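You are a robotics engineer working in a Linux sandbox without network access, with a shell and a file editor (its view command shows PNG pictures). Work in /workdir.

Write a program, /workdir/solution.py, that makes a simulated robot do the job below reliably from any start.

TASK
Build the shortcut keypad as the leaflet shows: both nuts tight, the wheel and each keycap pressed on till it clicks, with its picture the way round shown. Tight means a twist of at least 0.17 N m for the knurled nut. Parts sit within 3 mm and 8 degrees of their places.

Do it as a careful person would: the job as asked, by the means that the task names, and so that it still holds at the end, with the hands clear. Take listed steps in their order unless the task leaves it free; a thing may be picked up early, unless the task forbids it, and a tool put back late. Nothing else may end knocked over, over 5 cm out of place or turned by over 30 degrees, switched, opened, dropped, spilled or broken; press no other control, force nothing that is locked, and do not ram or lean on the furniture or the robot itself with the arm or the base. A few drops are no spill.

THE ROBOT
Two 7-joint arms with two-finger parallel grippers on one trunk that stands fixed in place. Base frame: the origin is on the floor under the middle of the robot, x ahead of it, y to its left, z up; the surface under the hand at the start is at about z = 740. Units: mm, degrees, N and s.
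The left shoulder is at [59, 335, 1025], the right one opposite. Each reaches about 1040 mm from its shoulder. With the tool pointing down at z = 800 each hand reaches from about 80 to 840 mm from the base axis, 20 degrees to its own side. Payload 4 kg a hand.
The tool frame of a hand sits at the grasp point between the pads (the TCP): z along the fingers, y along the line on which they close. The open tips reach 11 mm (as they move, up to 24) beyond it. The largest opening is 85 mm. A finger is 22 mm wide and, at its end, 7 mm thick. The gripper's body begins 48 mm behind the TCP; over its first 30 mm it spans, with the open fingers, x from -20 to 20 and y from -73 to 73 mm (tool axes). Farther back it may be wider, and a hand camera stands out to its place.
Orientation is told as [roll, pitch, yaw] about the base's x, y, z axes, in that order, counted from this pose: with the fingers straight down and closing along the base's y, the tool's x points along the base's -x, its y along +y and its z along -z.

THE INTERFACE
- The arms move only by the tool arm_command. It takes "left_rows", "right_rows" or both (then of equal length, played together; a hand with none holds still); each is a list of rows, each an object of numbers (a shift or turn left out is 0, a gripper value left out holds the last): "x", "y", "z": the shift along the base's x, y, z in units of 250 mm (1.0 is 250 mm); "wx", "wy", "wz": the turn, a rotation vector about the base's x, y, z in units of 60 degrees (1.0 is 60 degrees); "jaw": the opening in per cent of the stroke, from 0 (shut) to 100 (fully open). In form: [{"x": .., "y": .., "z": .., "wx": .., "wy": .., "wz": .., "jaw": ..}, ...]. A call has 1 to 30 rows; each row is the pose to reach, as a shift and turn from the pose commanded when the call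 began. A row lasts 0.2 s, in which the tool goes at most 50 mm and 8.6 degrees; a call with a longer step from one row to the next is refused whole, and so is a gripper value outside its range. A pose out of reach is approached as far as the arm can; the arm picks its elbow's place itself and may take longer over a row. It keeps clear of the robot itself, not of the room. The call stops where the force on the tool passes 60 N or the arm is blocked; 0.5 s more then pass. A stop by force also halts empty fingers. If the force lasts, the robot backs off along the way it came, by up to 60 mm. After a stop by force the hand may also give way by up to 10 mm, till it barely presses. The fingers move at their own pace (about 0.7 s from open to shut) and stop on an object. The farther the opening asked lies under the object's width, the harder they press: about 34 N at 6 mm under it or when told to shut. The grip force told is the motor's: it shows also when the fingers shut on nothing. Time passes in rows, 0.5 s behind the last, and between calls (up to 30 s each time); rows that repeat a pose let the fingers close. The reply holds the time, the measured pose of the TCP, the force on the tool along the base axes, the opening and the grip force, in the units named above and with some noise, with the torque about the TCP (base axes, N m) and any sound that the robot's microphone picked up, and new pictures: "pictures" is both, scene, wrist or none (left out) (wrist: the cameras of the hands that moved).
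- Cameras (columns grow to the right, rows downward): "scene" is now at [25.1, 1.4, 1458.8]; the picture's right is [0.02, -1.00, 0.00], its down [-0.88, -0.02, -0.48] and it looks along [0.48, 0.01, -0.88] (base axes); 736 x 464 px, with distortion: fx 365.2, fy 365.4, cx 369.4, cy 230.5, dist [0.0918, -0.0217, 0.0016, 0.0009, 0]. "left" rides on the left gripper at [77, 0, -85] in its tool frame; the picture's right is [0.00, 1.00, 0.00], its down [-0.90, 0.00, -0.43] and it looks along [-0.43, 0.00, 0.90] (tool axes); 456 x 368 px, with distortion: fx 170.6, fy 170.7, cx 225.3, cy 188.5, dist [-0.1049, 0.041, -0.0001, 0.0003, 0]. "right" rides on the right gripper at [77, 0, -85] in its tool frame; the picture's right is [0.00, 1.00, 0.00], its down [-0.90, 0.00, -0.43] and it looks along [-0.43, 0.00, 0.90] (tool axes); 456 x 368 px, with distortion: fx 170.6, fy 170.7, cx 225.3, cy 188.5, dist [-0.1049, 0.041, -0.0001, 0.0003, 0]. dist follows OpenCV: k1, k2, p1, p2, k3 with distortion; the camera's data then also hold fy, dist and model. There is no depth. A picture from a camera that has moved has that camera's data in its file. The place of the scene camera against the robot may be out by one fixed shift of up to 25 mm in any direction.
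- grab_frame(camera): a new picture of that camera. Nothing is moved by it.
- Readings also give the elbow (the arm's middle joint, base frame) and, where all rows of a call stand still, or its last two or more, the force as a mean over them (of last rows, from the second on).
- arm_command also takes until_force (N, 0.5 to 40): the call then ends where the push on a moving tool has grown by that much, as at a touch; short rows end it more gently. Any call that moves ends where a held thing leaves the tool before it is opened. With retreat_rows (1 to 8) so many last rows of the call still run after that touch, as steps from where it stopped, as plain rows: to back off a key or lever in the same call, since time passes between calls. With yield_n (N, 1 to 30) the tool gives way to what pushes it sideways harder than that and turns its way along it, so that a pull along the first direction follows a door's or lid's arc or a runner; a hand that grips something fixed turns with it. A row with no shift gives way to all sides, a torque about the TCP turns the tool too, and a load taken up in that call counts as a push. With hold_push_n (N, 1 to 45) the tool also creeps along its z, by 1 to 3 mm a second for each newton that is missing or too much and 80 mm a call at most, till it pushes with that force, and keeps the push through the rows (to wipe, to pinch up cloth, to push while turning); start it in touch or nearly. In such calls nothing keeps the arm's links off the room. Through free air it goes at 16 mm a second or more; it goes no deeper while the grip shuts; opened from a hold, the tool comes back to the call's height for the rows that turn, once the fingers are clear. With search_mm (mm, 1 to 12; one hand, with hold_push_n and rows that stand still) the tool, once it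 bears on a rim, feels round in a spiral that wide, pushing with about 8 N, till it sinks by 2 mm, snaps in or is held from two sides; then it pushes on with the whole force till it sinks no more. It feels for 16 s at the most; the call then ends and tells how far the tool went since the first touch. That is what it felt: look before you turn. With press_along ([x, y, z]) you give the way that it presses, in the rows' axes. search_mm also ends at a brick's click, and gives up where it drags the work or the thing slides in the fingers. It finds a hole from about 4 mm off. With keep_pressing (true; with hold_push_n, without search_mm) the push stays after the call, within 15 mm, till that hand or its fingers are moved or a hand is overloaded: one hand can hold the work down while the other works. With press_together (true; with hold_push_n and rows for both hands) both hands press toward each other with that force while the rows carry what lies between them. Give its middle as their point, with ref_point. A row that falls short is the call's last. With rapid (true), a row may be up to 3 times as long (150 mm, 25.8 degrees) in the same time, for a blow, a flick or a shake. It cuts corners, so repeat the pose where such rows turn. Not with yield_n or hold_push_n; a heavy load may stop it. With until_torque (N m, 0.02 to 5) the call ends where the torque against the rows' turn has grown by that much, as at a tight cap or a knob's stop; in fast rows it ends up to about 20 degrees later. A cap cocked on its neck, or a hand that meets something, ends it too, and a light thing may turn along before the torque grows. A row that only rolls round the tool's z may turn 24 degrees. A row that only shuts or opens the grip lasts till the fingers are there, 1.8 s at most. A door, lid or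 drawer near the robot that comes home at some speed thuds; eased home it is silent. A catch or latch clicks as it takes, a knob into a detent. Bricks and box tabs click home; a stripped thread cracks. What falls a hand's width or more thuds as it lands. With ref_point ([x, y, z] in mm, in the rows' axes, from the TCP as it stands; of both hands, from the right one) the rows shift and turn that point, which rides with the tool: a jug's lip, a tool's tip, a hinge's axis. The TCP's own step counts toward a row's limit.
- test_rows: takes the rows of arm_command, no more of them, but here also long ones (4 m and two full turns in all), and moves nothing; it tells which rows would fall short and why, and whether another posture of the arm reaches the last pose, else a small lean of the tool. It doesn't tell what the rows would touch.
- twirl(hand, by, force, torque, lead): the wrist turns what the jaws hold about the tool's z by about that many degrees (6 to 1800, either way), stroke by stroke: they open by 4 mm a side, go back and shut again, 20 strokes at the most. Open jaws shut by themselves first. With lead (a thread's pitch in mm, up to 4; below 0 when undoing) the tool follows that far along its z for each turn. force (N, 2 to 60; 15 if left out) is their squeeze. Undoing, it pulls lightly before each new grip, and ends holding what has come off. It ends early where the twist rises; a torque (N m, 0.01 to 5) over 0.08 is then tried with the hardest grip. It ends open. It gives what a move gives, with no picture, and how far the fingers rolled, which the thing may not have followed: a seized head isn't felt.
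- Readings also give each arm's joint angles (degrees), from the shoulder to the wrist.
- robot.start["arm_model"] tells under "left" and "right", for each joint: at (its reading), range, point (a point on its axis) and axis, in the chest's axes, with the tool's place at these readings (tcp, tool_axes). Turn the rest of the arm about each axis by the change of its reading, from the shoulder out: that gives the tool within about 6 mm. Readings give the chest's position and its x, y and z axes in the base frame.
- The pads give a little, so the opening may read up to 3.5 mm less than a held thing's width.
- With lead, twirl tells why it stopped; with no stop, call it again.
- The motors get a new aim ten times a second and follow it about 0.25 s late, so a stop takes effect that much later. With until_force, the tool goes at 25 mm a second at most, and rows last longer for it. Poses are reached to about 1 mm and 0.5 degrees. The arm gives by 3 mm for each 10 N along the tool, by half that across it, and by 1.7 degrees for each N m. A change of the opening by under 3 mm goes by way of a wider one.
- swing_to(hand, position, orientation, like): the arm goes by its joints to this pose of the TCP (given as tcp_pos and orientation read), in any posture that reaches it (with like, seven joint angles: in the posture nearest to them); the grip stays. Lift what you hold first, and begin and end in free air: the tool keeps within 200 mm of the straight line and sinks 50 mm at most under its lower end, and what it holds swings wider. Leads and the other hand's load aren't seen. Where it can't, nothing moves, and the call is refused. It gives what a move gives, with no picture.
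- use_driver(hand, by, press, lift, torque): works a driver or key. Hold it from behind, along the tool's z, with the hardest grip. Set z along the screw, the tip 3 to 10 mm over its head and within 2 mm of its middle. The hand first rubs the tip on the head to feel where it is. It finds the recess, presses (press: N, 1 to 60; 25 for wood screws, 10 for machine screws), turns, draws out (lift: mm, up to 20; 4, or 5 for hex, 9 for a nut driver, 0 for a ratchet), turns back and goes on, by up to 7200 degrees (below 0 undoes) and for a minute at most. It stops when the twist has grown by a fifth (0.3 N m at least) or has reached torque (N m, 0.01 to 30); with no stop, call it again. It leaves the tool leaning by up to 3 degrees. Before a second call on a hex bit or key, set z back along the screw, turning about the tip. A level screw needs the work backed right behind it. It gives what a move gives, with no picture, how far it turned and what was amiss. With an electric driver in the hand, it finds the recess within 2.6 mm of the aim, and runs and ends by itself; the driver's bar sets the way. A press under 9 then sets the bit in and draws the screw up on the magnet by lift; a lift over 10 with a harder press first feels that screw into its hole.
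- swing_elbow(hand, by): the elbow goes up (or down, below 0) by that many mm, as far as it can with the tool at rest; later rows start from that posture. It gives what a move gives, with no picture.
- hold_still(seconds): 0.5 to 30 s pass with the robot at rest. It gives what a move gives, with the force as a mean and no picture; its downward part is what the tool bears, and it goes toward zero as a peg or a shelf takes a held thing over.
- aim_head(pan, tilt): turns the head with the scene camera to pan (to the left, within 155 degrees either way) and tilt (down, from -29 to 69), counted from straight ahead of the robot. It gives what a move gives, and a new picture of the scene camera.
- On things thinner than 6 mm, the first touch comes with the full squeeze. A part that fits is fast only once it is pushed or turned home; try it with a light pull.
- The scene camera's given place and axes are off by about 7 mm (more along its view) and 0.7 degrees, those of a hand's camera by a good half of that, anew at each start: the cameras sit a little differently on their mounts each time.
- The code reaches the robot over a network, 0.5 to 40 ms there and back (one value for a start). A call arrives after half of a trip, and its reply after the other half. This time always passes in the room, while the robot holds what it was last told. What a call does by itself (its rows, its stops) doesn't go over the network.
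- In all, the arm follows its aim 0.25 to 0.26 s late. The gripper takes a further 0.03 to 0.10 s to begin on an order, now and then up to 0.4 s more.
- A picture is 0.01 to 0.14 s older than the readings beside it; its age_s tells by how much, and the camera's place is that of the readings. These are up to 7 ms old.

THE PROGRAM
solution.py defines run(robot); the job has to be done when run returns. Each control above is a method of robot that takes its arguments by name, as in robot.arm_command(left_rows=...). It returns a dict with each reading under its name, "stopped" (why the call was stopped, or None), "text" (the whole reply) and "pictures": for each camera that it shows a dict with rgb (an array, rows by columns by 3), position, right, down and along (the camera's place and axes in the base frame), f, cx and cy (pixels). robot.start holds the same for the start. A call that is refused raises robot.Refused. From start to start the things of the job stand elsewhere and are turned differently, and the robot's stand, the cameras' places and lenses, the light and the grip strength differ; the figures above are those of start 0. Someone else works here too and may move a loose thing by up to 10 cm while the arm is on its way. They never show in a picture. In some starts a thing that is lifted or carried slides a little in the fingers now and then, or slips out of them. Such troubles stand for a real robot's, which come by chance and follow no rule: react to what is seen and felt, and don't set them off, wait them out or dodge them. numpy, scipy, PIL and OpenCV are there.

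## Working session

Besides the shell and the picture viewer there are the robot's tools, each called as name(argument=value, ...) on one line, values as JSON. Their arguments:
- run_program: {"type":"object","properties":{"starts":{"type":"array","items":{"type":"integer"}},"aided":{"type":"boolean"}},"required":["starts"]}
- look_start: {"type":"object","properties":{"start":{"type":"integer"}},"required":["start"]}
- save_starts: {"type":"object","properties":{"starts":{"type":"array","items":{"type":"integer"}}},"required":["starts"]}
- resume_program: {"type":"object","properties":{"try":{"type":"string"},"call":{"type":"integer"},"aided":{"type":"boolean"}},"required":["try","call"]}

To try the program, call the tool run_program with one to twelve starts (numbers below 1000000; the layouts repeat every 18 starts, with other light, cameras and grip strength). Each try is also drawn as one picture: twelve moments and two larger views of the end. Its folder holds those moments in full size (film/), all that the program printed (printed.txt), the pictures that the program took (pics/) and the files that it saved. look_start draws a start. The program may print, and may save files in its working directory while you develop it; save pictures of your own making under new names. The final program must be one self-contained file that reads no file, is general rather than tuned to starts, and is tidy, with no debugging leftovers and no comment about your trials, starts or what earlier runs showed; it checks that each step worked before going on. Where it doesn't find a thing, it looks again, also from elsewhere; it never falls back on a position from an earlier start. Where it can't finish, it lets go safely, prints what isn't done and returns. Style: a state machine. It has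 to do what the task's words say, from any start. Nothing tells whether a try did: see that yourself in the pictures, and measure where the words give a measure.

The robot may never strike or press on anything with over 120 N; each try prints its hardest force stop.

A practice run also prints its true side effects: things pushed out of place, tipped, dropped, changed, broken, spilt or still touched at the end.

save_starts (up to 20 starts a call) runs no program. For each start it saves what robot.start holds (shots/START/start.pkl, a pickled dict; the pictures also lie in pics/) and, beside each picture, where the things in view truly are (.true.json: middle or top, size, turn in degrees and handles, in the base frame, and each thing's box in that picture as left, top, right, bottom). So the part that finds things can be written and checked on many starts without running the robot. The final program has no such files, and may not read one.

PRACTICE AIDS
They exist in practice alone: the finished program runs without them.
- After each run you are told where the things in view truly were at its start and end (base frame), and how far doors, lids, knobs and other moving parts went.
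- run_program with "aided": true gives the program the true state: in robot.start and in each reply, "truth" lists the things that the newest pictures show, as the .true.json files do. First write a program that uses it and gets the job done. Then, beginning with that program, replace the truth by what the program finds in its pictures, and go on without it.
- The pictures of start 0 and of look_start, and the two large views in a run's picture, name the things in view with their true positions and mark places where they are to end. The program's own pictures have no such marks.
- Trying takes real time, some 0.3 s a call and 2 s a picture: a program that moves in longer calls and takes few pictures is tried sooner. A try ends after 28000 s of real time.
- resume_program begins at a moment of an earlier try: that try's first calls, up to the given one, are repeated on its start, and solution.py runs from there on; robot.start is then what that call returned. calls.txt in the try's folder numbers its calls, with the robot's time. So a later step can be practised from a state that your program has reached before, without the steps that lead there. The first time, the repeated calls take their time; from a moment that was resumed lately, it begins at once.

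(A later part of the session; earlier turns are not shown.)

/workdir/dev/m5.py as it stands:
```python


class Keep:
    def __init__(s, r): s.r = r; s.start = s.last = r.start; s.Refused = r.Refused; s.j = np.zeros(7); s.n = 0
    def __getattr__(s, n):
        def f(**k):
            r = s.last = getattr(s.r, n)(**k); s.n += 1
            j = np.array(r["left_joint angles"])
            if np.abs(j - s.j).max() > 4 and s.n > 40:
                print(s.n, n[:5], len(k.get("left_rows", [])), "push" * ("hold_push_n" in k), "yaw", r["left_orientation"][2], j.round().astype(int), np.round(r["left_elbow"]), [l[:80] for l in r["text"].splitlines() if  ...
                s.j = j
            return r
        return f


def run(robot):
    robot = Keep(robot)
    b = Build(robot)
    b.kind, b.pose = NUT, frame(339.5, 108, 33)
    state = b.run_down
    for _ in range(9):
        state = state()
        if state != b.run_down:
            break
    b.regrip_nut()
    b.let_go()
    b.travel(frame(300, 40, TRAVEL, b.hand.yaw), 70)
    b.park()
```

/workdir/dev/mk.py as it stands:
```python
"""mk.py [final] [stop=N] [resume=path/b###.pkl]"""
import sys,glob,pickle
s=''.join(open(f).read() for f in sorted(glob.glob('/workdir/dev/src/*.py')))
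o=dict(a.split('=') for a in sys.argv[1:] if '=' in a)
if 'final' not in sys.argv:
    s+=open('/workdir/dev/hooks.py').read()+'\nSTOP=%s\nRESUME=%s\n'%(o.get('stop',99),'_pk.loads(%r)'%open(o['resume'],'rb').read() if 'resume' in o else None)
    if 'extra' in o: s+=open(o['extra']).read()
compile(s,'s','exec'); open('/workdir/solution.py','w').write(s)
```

```bash
cd /workdir/dev; cat src/60_build.py; cat m5.py >> ../solution.py
```

```text
# ---------------------------------------------------------------- the state machine

PATIENCE = 400      # states that one step may take; a setback counts for twenty

# The N m that are put on a nut in turn, as far as the fingers hold; more would drag the case round.
TWISTS = (0.19, 0.2, 0.22, 0.24, 0.26, 0.28) + (0.3,) * 7


class Build:
    """Each state is a method that returns the next state."""

    def __init__(self, robot):
        self.robot = robot
        self.hands = [Hand(robot, "left"), Hand(robot, "right")]
        self.hand = self.hands[0]
        self.planner = Planner(self.hands)
        self.head_shift = np.eye(4)     # corrects the place told for the head camera
        self.landmark = None            # a part that a hand has just measured, for that correction
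        self.fitted = []                # the steps that are finished
        self.step = STEPS[0]            # the one in hand
        self.patience = PATIENCE
        self.model = keypad_after([])   # the keypad as it looks now
        self.keypad = None              # and its pose
        self.kind = None                # the part being handled
        self.leads = []                 # places to look for it
        self.pose = None                # where it lies
        self.home = None                # where it last lay flat on the table
        self.mishap = None              # where the hand was when it last lost or missed the part
        self.familiar = []              # the spots that were on the table before that
        self.tried = []                 # the grasps and lookouts of this step
        self.duds = []                  # where the part was seen but was not to be had
        self.looks = 0                  # how often in a row the hand has aimed at it
        self.grip = Grip(0)             # how the hand takes it
        self.held = None                # its pose in the hand
        self.yaw = 0                    # its yaw on the keypad
        self.misses = 0                 # how often it did not go in
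        self.on_stud = False            # whether a nut may be on its stud
        self.rolled = 0.0               # how far a nut has been run down

    def run(self):
        state = self.survey
        while state and self.patience > 0:
            self.patience -= 1
            try:
                state = state()
            except (Setback, self.robot.Refused) as trouble:
                print(f"setback: {trouble}")
                self.patience -= 20
                state = self.recover
        self.finish()

    # ---- helpers

    def open_steps(self):
        return [step for step in STEPS if step not in self.fitted]

    def place(self):
        """The pose that the part is to have; None if it is only to be moved or righted."""
        if self.kind is not self.step[0]:
            return None
        return self.keypad @ frame(*self.step[1], self.kind.seat)

    def travel(self, goal, jaw=None, hand=None):
        hand = hand or self.hand
        if hand.aim[2] < min(TRAVEL, goal[2, 3]) - 6:
            hand.to_height(min(TRAVEL, goal[2, 3]))
        if tilt(hand.pose) > 2:
            hand.move(level(hand.pose, hand.aim[2]))
        if hand.drooping and not hand.gripping:
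            hand.raise_elbow()
        balls = loaded(self.kind) if hand.gripping else hand_balls(max(hand.opening, jaw or 0))
        hand.follow(self.planner.route(hand, goal, balls), jaw)

    def haul(self, goal):
        stations = self.planner.haul(self.hand, self.kind, self.held, goal, self.keypad)
        self.hand.to_height(stations[0, 2], pace=8)
        self.hand.follow(stations)

    def park(self, but=None, clear_of=np.eye(4)):
        """Takes the hands out of the way, farther ahead if the other one is to reach across."""
        for hand in self.hands:
            if (hand.contorted or hand.stuck) and hand is not but:
                hand.unwind()
            rest = hand.rest if apart(hand.rest, clear_of) > 215 else frame(140) @ hand.rest
            if hand is not but and norm(hand.aim - rest[:3, 3]) > 20:
                self.travel(rest, hand=hand)

    def look_for_part(self, around):
        """Looks where the part lies, and after a mishap also how; tells whether it is seen."""
        view = self.hand.look()
        kind = self.step[0] if self.kind.toppled else self.kind
        view.screens += self.planner.scene.leaflet
        view.screens += [(dud @ frame(z=9), kind.bulk(9)) for dud in self.duds
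                         if sum(apart(dud, other) < 15 for other in self.duds) > 3]
        if kind is not self.model:
            spare = 0 if kind.blocks else 6     # hides the small parts that are on the keypad
            view.screens.append((self.keypad @ frame(z=spare), self.model.blocks))
        if kind is not self.model and self.mishap is not None:
            seen, self.pose = find_fallen(view, kind, around, self.keypad)
            self.kind = seen or kind
        else:
            self.pose = None if kind.long else find(view, kind, around, 30)
            self.pose = find(view, kind, around, 110) if self.pose is None else self.pose
        return self.pose is not None

    def look_at_keypad(self, model):
        """Gives views of the keypad from one side after another, and measures it in each."""
        hand = self.hand
        spot = moved(self.keypad, [self.step[1][0] / 3, 0, TRAVEL])
        poses = [frame(*spot, heading(hand.pose) + turn) @ frame(ahead)
                 for ahead, turn in product((45, 0), (0, 45, -45, 90, -90, 180))]
        poses.sort(key=lambda pose: max(self.planner.strain(hand, pose, hand_balls(70)), 2))
        for pose in poses[:3]:
            self.travel(pose, 70)
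            view = hand.look()
            seen = find(view, model, self.keypad, 110, 24)
            if seen is not None:
                self.keypad = seen
                yield view

    def reach_down(self, grasp):
        """Brings the open fingers to both sides of a part, gently at the end."""
        hand = self.hand
        hand.move(grasp @ frame(z=50))
        for lift, pace in ((5, 25), (0, 1.5), (0, 1)):
            if not hand.stopped and hand.pose[2, 3] > grasp[2, 3] + 1.2:
                hand.move(grasp @ frame(z=lift), pace, until_force=3)
        if hand.pose[2, 3] > grasp[2, 3] + 3:
            raise Setback(f"the fingers met something on their way to the {self.kind.name}")

    def lower(self, pose, height, pace=25, force=3):
        """Lowers the held part over a pose until it bears; gives the height that it has reached."""
        hand = self.hand
        goal = level(pose, height) @ inv(self.held)
        if norm(goal[:2, 3] - hand.aim[:2]) > 1.5 or norm(turn_between(hand.pose, goal)) > 1.5:
            hand.move(frame(z=hand.aim[2] - goal[2, 3]) @ goal)
        hand.move(goal, pace, until_force=force)
        return self.height()

    def height(self):
        return (self.hand.pose @ self.held)[2, 3]

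    def has_part(self):
        leeway = 6 * askew(self.kind, self.grip)
        excess = self.hand.opening - breadth(self.kind, self.grip.turn)
        return self.hand.gripping and -4.5 - leeway < excess < 2 + leeway

    def on_stem(self):
        """Whether the part is a keycap or the wheel, and lies on its place already."""
        sway = 8 if self.kind.period else 360
        return self.kind in (*CAPS, WHEEL) and agree(self.pose, self.place(), 3, sway)

    def holds_fast(self):
        """Tries by a light pull whether the held part has gone home on the keypad."""
        hand = self.hand
        hand.stay(6, hold_push_n=1)
        for _ in range(6):
            hand.play([(0, 0, 0.4, 0, 0, 0)] * 6)
            if hand.mean_push < -1:
                return True
        return False

    def let_go(self):
        hand = self.hand
        if hand.push > 4:
            hand.stay(int(hand.push / 4), hold_push_n=3)
        if hand.gripping:
            hand.stay(jaw=hand.opening + SLACK)

    def set_down(self, pose):
        self.haul(pose @ inv(self.held))
        self.lower(pose, 8)
        self.lower(pose, -3, pace=1.5)
        self.let_go()

    # ---- states: finding

    def survey(self):
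        """Looks over the table with the hands out of the way."""
        self.park()
        pan = (0, 12, -12)[(PATIENCE - self.patience) // 20 % 3]
        picture = self.robot.aim_head(pan=pan, tilt=55)["pictures"]["scene"]
        loose = dict.fromkeys(kind for kind, _ in self.open_steps() if kind.blocks)
        scene = Survey(View(picture, self.head_shift @ camera_pose(picture)),
                       {self.model: self.keypad, **loose})
        if self.landmark and self.landmark[0] in scene.parts:
            (kind, pose), self.landmark = self.landmark, None
            self.head_shift = frame(*(pose - scene.parts[kind])[:2, 3]) @ self.head_shift
            return self.survey
        if self.planner.scene:
            scene.spots += [spot for spot in self.planner.scene.spots
                            if scene.value(scene.margin, spot[0][:3, 3]) < 9]
        self.planner = Planner(self.hands, scene)
        if self.model not in scene.parts:
            raise Setback("the case is not seen")
        seen = scene.parts[self.model]
        if self.keypad is None or not agree(self.keypad, seen, 15, 4):
            self.keypad = seen
        scene.parts[self.model] = self.keypad
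        return self.choose

    def choose(self):
        """Takes up the next step, or first moves a keypad that the hands can hardly reach."""
        scene = self.planner.scene
        self.step = self.open_steps()[0]
        self.kind = self.step[0]
        if (self.planner.awkwardness(self.model, self.keypad) > DETOUR
                and next(self.planner.free_places(self.model), None) is not None):
            self.kind = self.model
        if self.mishap is None:
            self.familiar = [spot for spot, _ in scene.spots]
        spots = sorted(scene.spots if self.kind.tint else [],
                       key=lambda spot: (any(apart(spot[0], old) < 8 for old in self.familiar),
                                         norm((spot[1] - self.kind.tint) * [0.4, 1, 1])))
        sweep = [frame(*point) for point in scene.points[30::70, ::70][scene.table[30::70, ::70]]]
        sweep.sort(key=lambda spot: apart(spot, self.keypad))
        self.leads = [spot for spot, _ in spots[:6]] + sweep
        if self.mishap is not None:
            self.leads.insert(0, self.mishap)
        self.pose, self.looks = scene.parts.get(self.kind), 0
        return self.search if self.pose is None else self.aim

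    def calibrate(self):
        """Learns how the hand's camera sits by looking at one long part from all sides."""
        hand, parts = self.hand, self.planner.scene.parts
        for kind in (kind for kind in (PLATE, self.model, BOARD) if kind in parts):
            tour, sightings = self.planner.tour(hand, parts[kind]), []
            for pose in tour if len(tour) > 2 else []:
                self.travel(pose, 85)
                view = hand.look()
                seen = find(view, kind, parts[kind], 50, 20, (*FLAT, "z"), (-7, 0, 7))
                sightings += [] if seen is None else [(view, seen)]
            if len(sightings) > 2:
                correction, pose, support = mount_correction(sightings, kind)
                if support > 0.45:
                    hand.mount, hand.calibrated = hand.mount @ correction, True
                    self.landmark = kind, pose
                    return self.survey
        raise Setback(f"the pictures of the {hand.side} hand do not agree")

    def search(self):
        """Looks for the part from close by, at one likely place after another."""
        if not self.leads:
            self.duds = []
            raise Setback(f"the {self.kind.name} is not found")
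        lead = self.leads.pop(0)
        viewpoint = self.planner.viewpoint(lead)
        if viewpoint is None:
            return self.search
        _, self.hand, pose = viewpoint
        self.park(but=self.hand, clear_of=pose)
        if not self.hand.calibrated:
            return self.calibrate
        self.travel(pose if self.mishap is None else frame(z=25) @ pose, 70)
        return self.aim if self.look_for_part(lead) else self.search

    def aim(self):
        """Hovers over the part until two looks agree on where it lies."""
        kind, before = self.kind, self.pose
        way = self.planner.grip(kind, before, self.place(), self.tried)
        if way is None:
            self.duds += [before] * 2
            raise Setback(f"the {kind.name} is out of reach")
        _, self.hand, self.grip = way
        self.park(but=self.hand, clear_of=before)
        if not self.hand.calibrated:
            return self.calibrate
        self.travel(hover(kind, before, self.grip), opening_for(kind, self.grip))
        self.looks += 1
        if self.looks < 6 and self.look_for_part(before):
            return self.grasp if self.kind is kind and agree(before, self.pose, 3, 8) else self.aim
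        if kind.toppled and apart(before, self.mishap) < 70:
            self.kind, self.pose = kind, before     # a faint outline may show from one side only
            return self.grasp
        self.tried.append(before @ hold(kind, *self.grip))
        self.duds.append(before)
        self.looks = 0
        return self.search

    # ---- states: handling

    def grasp(self):
        """Takes the part, and feels by its width that it has."""
        hand, kind, grip = self.hand, self.kind, self.grip
        if kind.shifts and sum(agree(self.pose, dud, 8, 8) for dud in self.duds) > 1:
            return self.drag
        above, grasp = hand.pose, self.pose @ hold(kind, *grip)
        self.tried.append(grasp)
        self.duds.append(self.pose)
        self.mishap = None
        self.reach_down(grasp)
        hand.stay(jaw=0)
        if not self.has_part():
            hand.stay(jaw=max(hand.opening, kind.grip[1]) + SLACK)
            raise Setback(f"the fingers did not close on the {kind.name}")
        self.duds, self.misses = [], 0
        # The fingers centre and square the part, but leave it where it is along them.
        self.held = inv(grasp) @ self.pose
        self.held[:3, 3] = moved(inv(hand.pose), self.pose[:3, 3]) * [1, 0, 1]
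        if lies_flat(self.pose):
            self.home = self.pose
        elif self.on_stem():
            hand.clicked = False
            return self.press
        if grip.lean in STOOPS:
            hand.to_height(above[2, 3], pace=8)
            hand.move(above)
        elif grip.lean or not lies_flat(self.pose):
            hand.to_height(hand.aim[2] + LOW, pace=6)
            hand.move(level(hand.pose, hand.aim[2]))
        return self.set_aside if grip.lean or grip.shift or self.place() is None else self.carry

    def drag(self):
        """Slides a part that the fingers cannot get round away from the keypad, by its top."""
        hand, (x, _, z) = self.hand, moved(inv(self.keypad), self.pose[:3, 3])
        away = self.pose[:3, 3] - moved(self.keypad, [np.clip(x, -66, 66), 0, z])
        away *= 40 / (norm(away) + 0.01)
        hand.stay(jaw=2)
        hand.to_height(overhang(2), pace=2.5, until_force=3)
        hand.move(frame(*away) @ hand.pose, pace=3, hold_push_n=4)
        self.mishap, self.duds = frame(*away) @ self.pose, []
        self.patience -= 20
        return self.survey

    def set_aside(self):
        """Puts the part where both hands can work on it, a toppled one on its next face."""
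        kind, planner = self.kind, self.planner
        held, balls, around = self.held, loaded(kind), planner.neighbours(kind, self.pose)
        if self.grip.lean == TIP[0]:
            length, _, height = kind.size
            held = held @ frame(z=height / 2, pitch=TIP[0] - TIP[1]) @ frame(z=-length / 2)
        for place in planner.free_places(kind):
            for pose in (place, place @ frame(yaw=180)):
                goal = pose @ inv(held)
                if planner.strain(self.hand, goal, balls) < 0.5 and gap(goal, balls, around) > 5:
                    self.held, self.home = held, pose
                    self.set_down(pose)
                    if kind is self.model:
                        self.keypad = pose
                    else:
                        self.mishap = pose
                    return self.survey
        raise Setback(f"there is no room to set the {kind.name} aside")

    def carry(self):
        """Brings the part beside the keypad, and sees from there how the keypad lies now."""
        hand, kind, planner = self.hand, self.kind, self.planner
        goal = planner.goal(hand, kind, self.grip.turn, self.place())
        if goal is None:
            return self.set_aside
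        self.yaw = goal[1]
        over = level(self.place() @ frame(yaw=self.yaw), HIGH) @ inv(self.held)
        approach = planner.approach(hand, kind, over, self.keypad, self.tried)
        if approach is None:
            return self.set_aside
        _, lookout, brink = approach
        self.tried.append(lookout)
        self.haul(lookout)
        hand.move(lookout)
        view = hand.look()
        view.screens.append((hand.pose @ self.held, kind.blocks or kind.bulk(1)))
        before, seen = self.keypad, find(view, self.model, self.keypad, 110, 24)
        if seen is None:
            raise Setback("the keypad is not where it was")
        self.keypad = level((before + seen) / 2, 0) if agree(before, seen, 1.5, 0.8) else seen
        if not agree(before, seen, 10, 8):
            return self.carry
        self.travel(brink)
        return self.insert

    def insert(self):
        """Feels the part into its frame, over its studs or onto its stem."""
        hand, kind = self.hand, self.kind
        place = self.place() @ frame(yaw=self.yaw)
        self.on_stud, hand.clicked = kind is NUT, False
        self.lower(place, kind.entry + 6)
        self.lower(place, kind.entry - 3, pace=1, force=2)
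        for radius in (1.8, 2.6):
            if self.height() > kind.entry - 1.3:
                hand.stir(radius, 4 if kind is WHEEL else 1.5)
        if self.height() > kind.entry - 1.3:
            return self.retry
        return self.start_nut if kind is NUT else self.lay_down if kind.blocks else self.press

    def retry(self):
        """Tries once more after a new look; after that the part may have slid in the fingers."""
        self.misses, self.on_stud = self.misses + 1, False
        if self.misses > 1:
            raise Setback(f"the {self.kind.name} does not go in")
        return self.carry

    def lay_down(self):
        """Lets the battery, the board or the plate down onto its seat."""
        hand, kind = self.hand, self.kind
        hand.to_height(kind.seat - 4 - self.held[2, 3], pace=2, until_force=3)
        if self.height() > kind.seat + 1:
            hand.stir(1, 4)
        if not -2.8 < self.height() - kind.seat < 1.3:
            return self.retry
        self.let_go()
        self.keypad = self.keypad @ frame(yaw=self.yaw)
        return self.check

    def press(self):
        """Presses a keycap or the wheel on until it clicks."""
        hand = self.hand
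        for force in (14, 16, 19, 22):
            if not hand.gripping:
                hand.stay(jaw=0)
            hand.stay(8, hold_push_n=force)
            if hand.clicked:
                self.let_go()
            if hand.clicked:
                return self.check
        if not (hand.gripping and self.holds_fast()):
            raise Setback(f"the {self.kind.name} does not click")
        self.let_go()
        return self.check

    def start_nut(self):
        """Pushes the nut down to where the thread begins."""
        self.hand.stay(8, hold_push_n=4)
        if self.height() < NUT.seat + 1.5:
            return self.retry
        self.pose, self.rolled = self.hand.pose @ self.held, 0.0
        return self.run_down

    def rejoin(self):
        """After a setback, goes back to the stud to feel whether the nut is on it."""
        hand, self.on_stud = self.hand, False
        if next(self.look_at_keypad(self.model), None) is None:
            raise Setback("the keypad is not where it was")
        self.pose, self.rolled = self.place() @ frame(z=5), 0.0
        way = self.planner.grip(NUT, self.pose, None, hands=[hand])
        if way is None:
            raise Setback("the stud is out of reach")
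        grasp = self.pose @ hold(NUT, way[2].turn)
        self.travel(level(grasp, TRAVEL + 20), NUT.grip[1] + SLACK)
        self.reach_down(grasp)
        return self.run_down

    def regrip_nut(self, spare=0):
        """Winds the wrist back, all but a spare angle, and grips anew; gives the stroke left."""
        hand = self.hand
        self.let_go()
        axis = frame(*self.pose[:3, 3], hand.neutral(self.pose[:2, 3]))
        first, last = self.planner.stroke(hand, axis @ hold(NUT, 0))
        first -= spare
        hand.roll(first - (hand.yaw - hand.neutral(hand.aim)), 23)
        hand.move(axis @ hold(NUT, first), pace=2)
        hand.stay(jaw=0)
        if not self.has_part():
            raise Setback("the nut is not between the fingers")
        self.on_stud = True
        return first - last

    def run_down(self):
        """One stroke on the nut. The hand pushes down, which keeps the case from turning along."""
        hand = self.hand
        stroke = self.regrip_nut()
        before = hand.pose[2, 3], hand.yaw
        hand.stay(2, hold_push_n=5)
        hand.roll(-stroke, 9, hold_push_n=5, until_torque=0.13)
        self.pose[2, 3] = max(self.pose[2, 3] + hand.pose[2, 3] - before[0], NUT.seat)
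        self.rolled += before[1] - hand.yaw
        if self.rolled > 3600:
            self.on_stud = False
            raise Setback("the nut turns without getting tight")
        return self.tighten if hand.stopped else self.run_down

    def tighten(self):
        """Turns the nut slowly until it bears one twist after another, each on other knurls.

        A stroke ends on a peak of the twist, so the steps go well beyond what counts as tight."""
        hand, tight = self.hand, False
        for count, twist in enumerate(TWISTS):
            self.regrip_nut(5 * (count % 5))
            push, preload = max(hand.squeeze / 3.5, 5), 0.0
            for _ in range(3):
                hand.stay(hold_push_n=push)
                preload += hand.twist / 3
            hand.roll(-30, 1, hold_push_n=push, until_torque=twist - min(preload, 0))
            tight |= "torque" in hand.stopped
        self.let_go()
        self.patience -= 20
        return self.feel_nut if tight else self.run_down

    def feel_nut(self):
        """Feels for the nut's top. One that has jammed above its seat is eased back."""
        hand = self.hand
        top = NUT.seat + NUT.size[2] + overhang(12)
        hand.to_height(top + 18)
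        hand.stay(jaw=12)
        hand.to_height(top - 4, pace=1.5, until_force=3)
        error = hand.pose[2, 3] - top
        hand.to_height(top + 18)
        if abs(error) < 2.5:
            return self.check
        hand.stay(jaw=NUT.grip[1] + SLACK)
        self.regrip_nut(60)
        hand.roll(60, 6, hold_push_n=5)
        raise Setback("the nut is not down on its seat")

    # ---- states: checking and ending

    def check(self):
        """Sees whether the new part sits on its place, and the earlier keycaps still do."""
        steps = [step for step in STEPS if step in self.fitted or step is self.step]
        unseen = [step for step in steps if step is self.step or step[0] in CAPS]
        for view in self.look_at_keypad(keypad_after(steps)):
            unseen = [step for step in unseen if not in_place(view, self.keypad, *step)]
            if not unseen:
                break
        self.fitted = [step for step in steps if step not in unseen]
        self.model = keypad_after(self.fitted)
        if unseen:
            raise Setback(f"the {unseen[0][0].name} is not seen on its place")
        self.patience, self.mishap, self.on_stud = PATIENCE, None, False
        self.tried, self.duds = [], []
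        return self.survey if self.open_steps() else None

    def free_hand(self):
        """A part goes back to where it lay, or else straight down; a nut stays on its stud."""
        hand, home = self.hand, self.home
        hand.stay(3)
        if self.has_part() and not self.on_stud and home is not None:
            self.home = None        # a way back that fails is not taken twice
            self.set_down(home)
            self.home = home
        elif hand.gripping and hand.opening > 1 and hand.push < 2:
            hand.to_height(overhang(hand.opening) + 1, pace=2, until_force=2)
        self.let_go()

    def recover(self):
        if self.mishap is None:     # turned, so that a toppled part is next tried crosswise
            self.mishap = level(self.hand.pose, 0) @ frame(yaw=90)
        self.free_hand()
        return self.rejoin if self.on_stud else self.survey

    def finish(self):
        try:
            self.free_hand()
            self.park()
        except (Setback, self.robot.Refused) as trouble:
            print(f"the hands could not be cleared: {trouble}")
        missing = [kind.name for kind, _ in self.open_steps()]
        print("not done: " + ", ".join(missing) if missing else "the keypad is built")


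def run(robot):
    Build(robot).run()
```

resume_program(try="065_start174", call=131)

```text
start 174: the program ran to its end; ended at 334 s after 49 calls; force stops 0; side effects: none; picture: runs/069_start174/film.png
truly, at the start (base frame, mm): keypad case middle [344.0, 25.0, 761.0], turned -87.0 degrees; flat battery middle [354.0, 261.0, 746.0], turned 159.0 degrees; switch board middle [440.0, 150.0, 751.0], turned -93.0 degrees; key plate middle [585.0, 250.0, 744.0], turned -86.0 degrees; knurled nut middle [361.0, 180.0, 748.0], turned 168.0 degrees; knurled nut middle [447.0, -65.0, 748.0], turned 159.0 degrees; red keycap middle [583.0, -262.0, 746.0], turned 163.0 degrees; green keycap middle [518.0, -154.0, 746.0], turned 106.0 degrees; yellow keycap middle [594.0, -213.0, 746.0], turned 130.0 degrees; blue keycap middle [424.0, -190.0, 746.0], turned 135.0 degrees; white keycap middle [526.0, -75.0, 746.0], turned -57.0 degrees; black keycap middle [680.0, -266.0, 746.0], turned -161.0 degrees; orange keycap middle [549.0, -193.0, 746.0], turned 121.0 degrees; purple keycap middle [499.0, -19.0, 746.0], turned -123.0 degrees; keypad wheel middle [473.0, -388.0, 748.0], turned -19.0 degrees; keypad leaflet middle [803.0, 51.0, 873.0], turned -84.0 degrees
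truly, at the end (base frame, mm): keypad case middle [344.0, 25.0, 761.0], turned -87.0 degrees; switch board middle [344.0, 25.0, 770.0], turned -87.0 degrees; key plate middle [345.0, 25.0, 765.0], turned -87.0 degrees; knurled nut middle [340.0, 108.0, 777.0], turned 135.0 degrees; knurled nut middle [447.0, -65.0, 748.0], turned 159.0 degrees; red keycap middle [583.0, -262.0, 746.0], turned 163.0 degrees; green keycap middle [518.0, -154.0, 746.0], turned 106.0 degrees; yellow keycap middle [594.0, -213.0, 746.0], turned 130.0 degrees; blue keycap middle [424.0, -190.0, 746.0], turned 135.0 degrees; white keycap middle [526.0, -75.0, 746.0], turned -57.0 degrees; black keycap middle [680.0, -266.0, 746.0], turned -161.0 degrees; orange keycap middle [549.0, -193.0, 746.0], turned 121.0 degrees; purple keycap middle [499.0, -19.0, 746.0], turned -123.0 degrees; keypad wheel middle [473.0, -388.0, 748.0], turned -19.0 degrees; putty eraser middle [448.0, -610.0, 749.0], turned -98.0 degrees; lid middle [700.0, 570.0, 908.0], turned -95.0 degrees
41 arm_c 1  yaw 101.5 [ 76  40  54 123 -50  43  91] [ 134.   62. 1342.] ["left joints allow a turn about the tool's z of: [200.0, -290.0]"]
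42 arm_c 6  yaw -133.5 [ 87  63  85 124 -69  72 -15] [  89.  -44. 1212.] ["left joints allow a turn about the tool's z of: [330.0, -170.0]"]
46 arm_c 2  yaw -134.2 [ 89  59  89 123 -64  73 -17] [  73.  -34. 1239.] ["left joints allow a turn about the tool's z of: [330.0, -170.0]"]
47 swing 0  yaw -134.2 [ 55  27  22 121 -17  35 -66] [ 172.  176. 1402.] ['left hand out of reach, approached as far as the arm can: row 1']
48 arm_c 3  yaw -134.3 [ 67  28  22 118 -18  37 -78] [ 144.  146. 1396.] ["left joints allow a turn about the tool's z of: [340.0, -130.0]"]
49 arm_c 20  yaw 80.1 [-36   9 -26 102   5  69 110] [ 109.  374. 1441.] ["left joints allow a turn about the tool's z of: [70.0, -290.0]"]
```

```bash
cd /workdir/dev; python3 mk.py final; cp ../solution.py solution_final_070.py; wc -l ../solution.py; grep -n "class Keep\|pickle\|open(\|truth" ../solution.py; tail -3 ../solution.py; md5sum ../solution.py
```

```text
1709 ../solution.py

def run(robot):
    Build(robot).run()
d715b0c43213a7b11c54c9d3cce5a53e  ../solution.py
```

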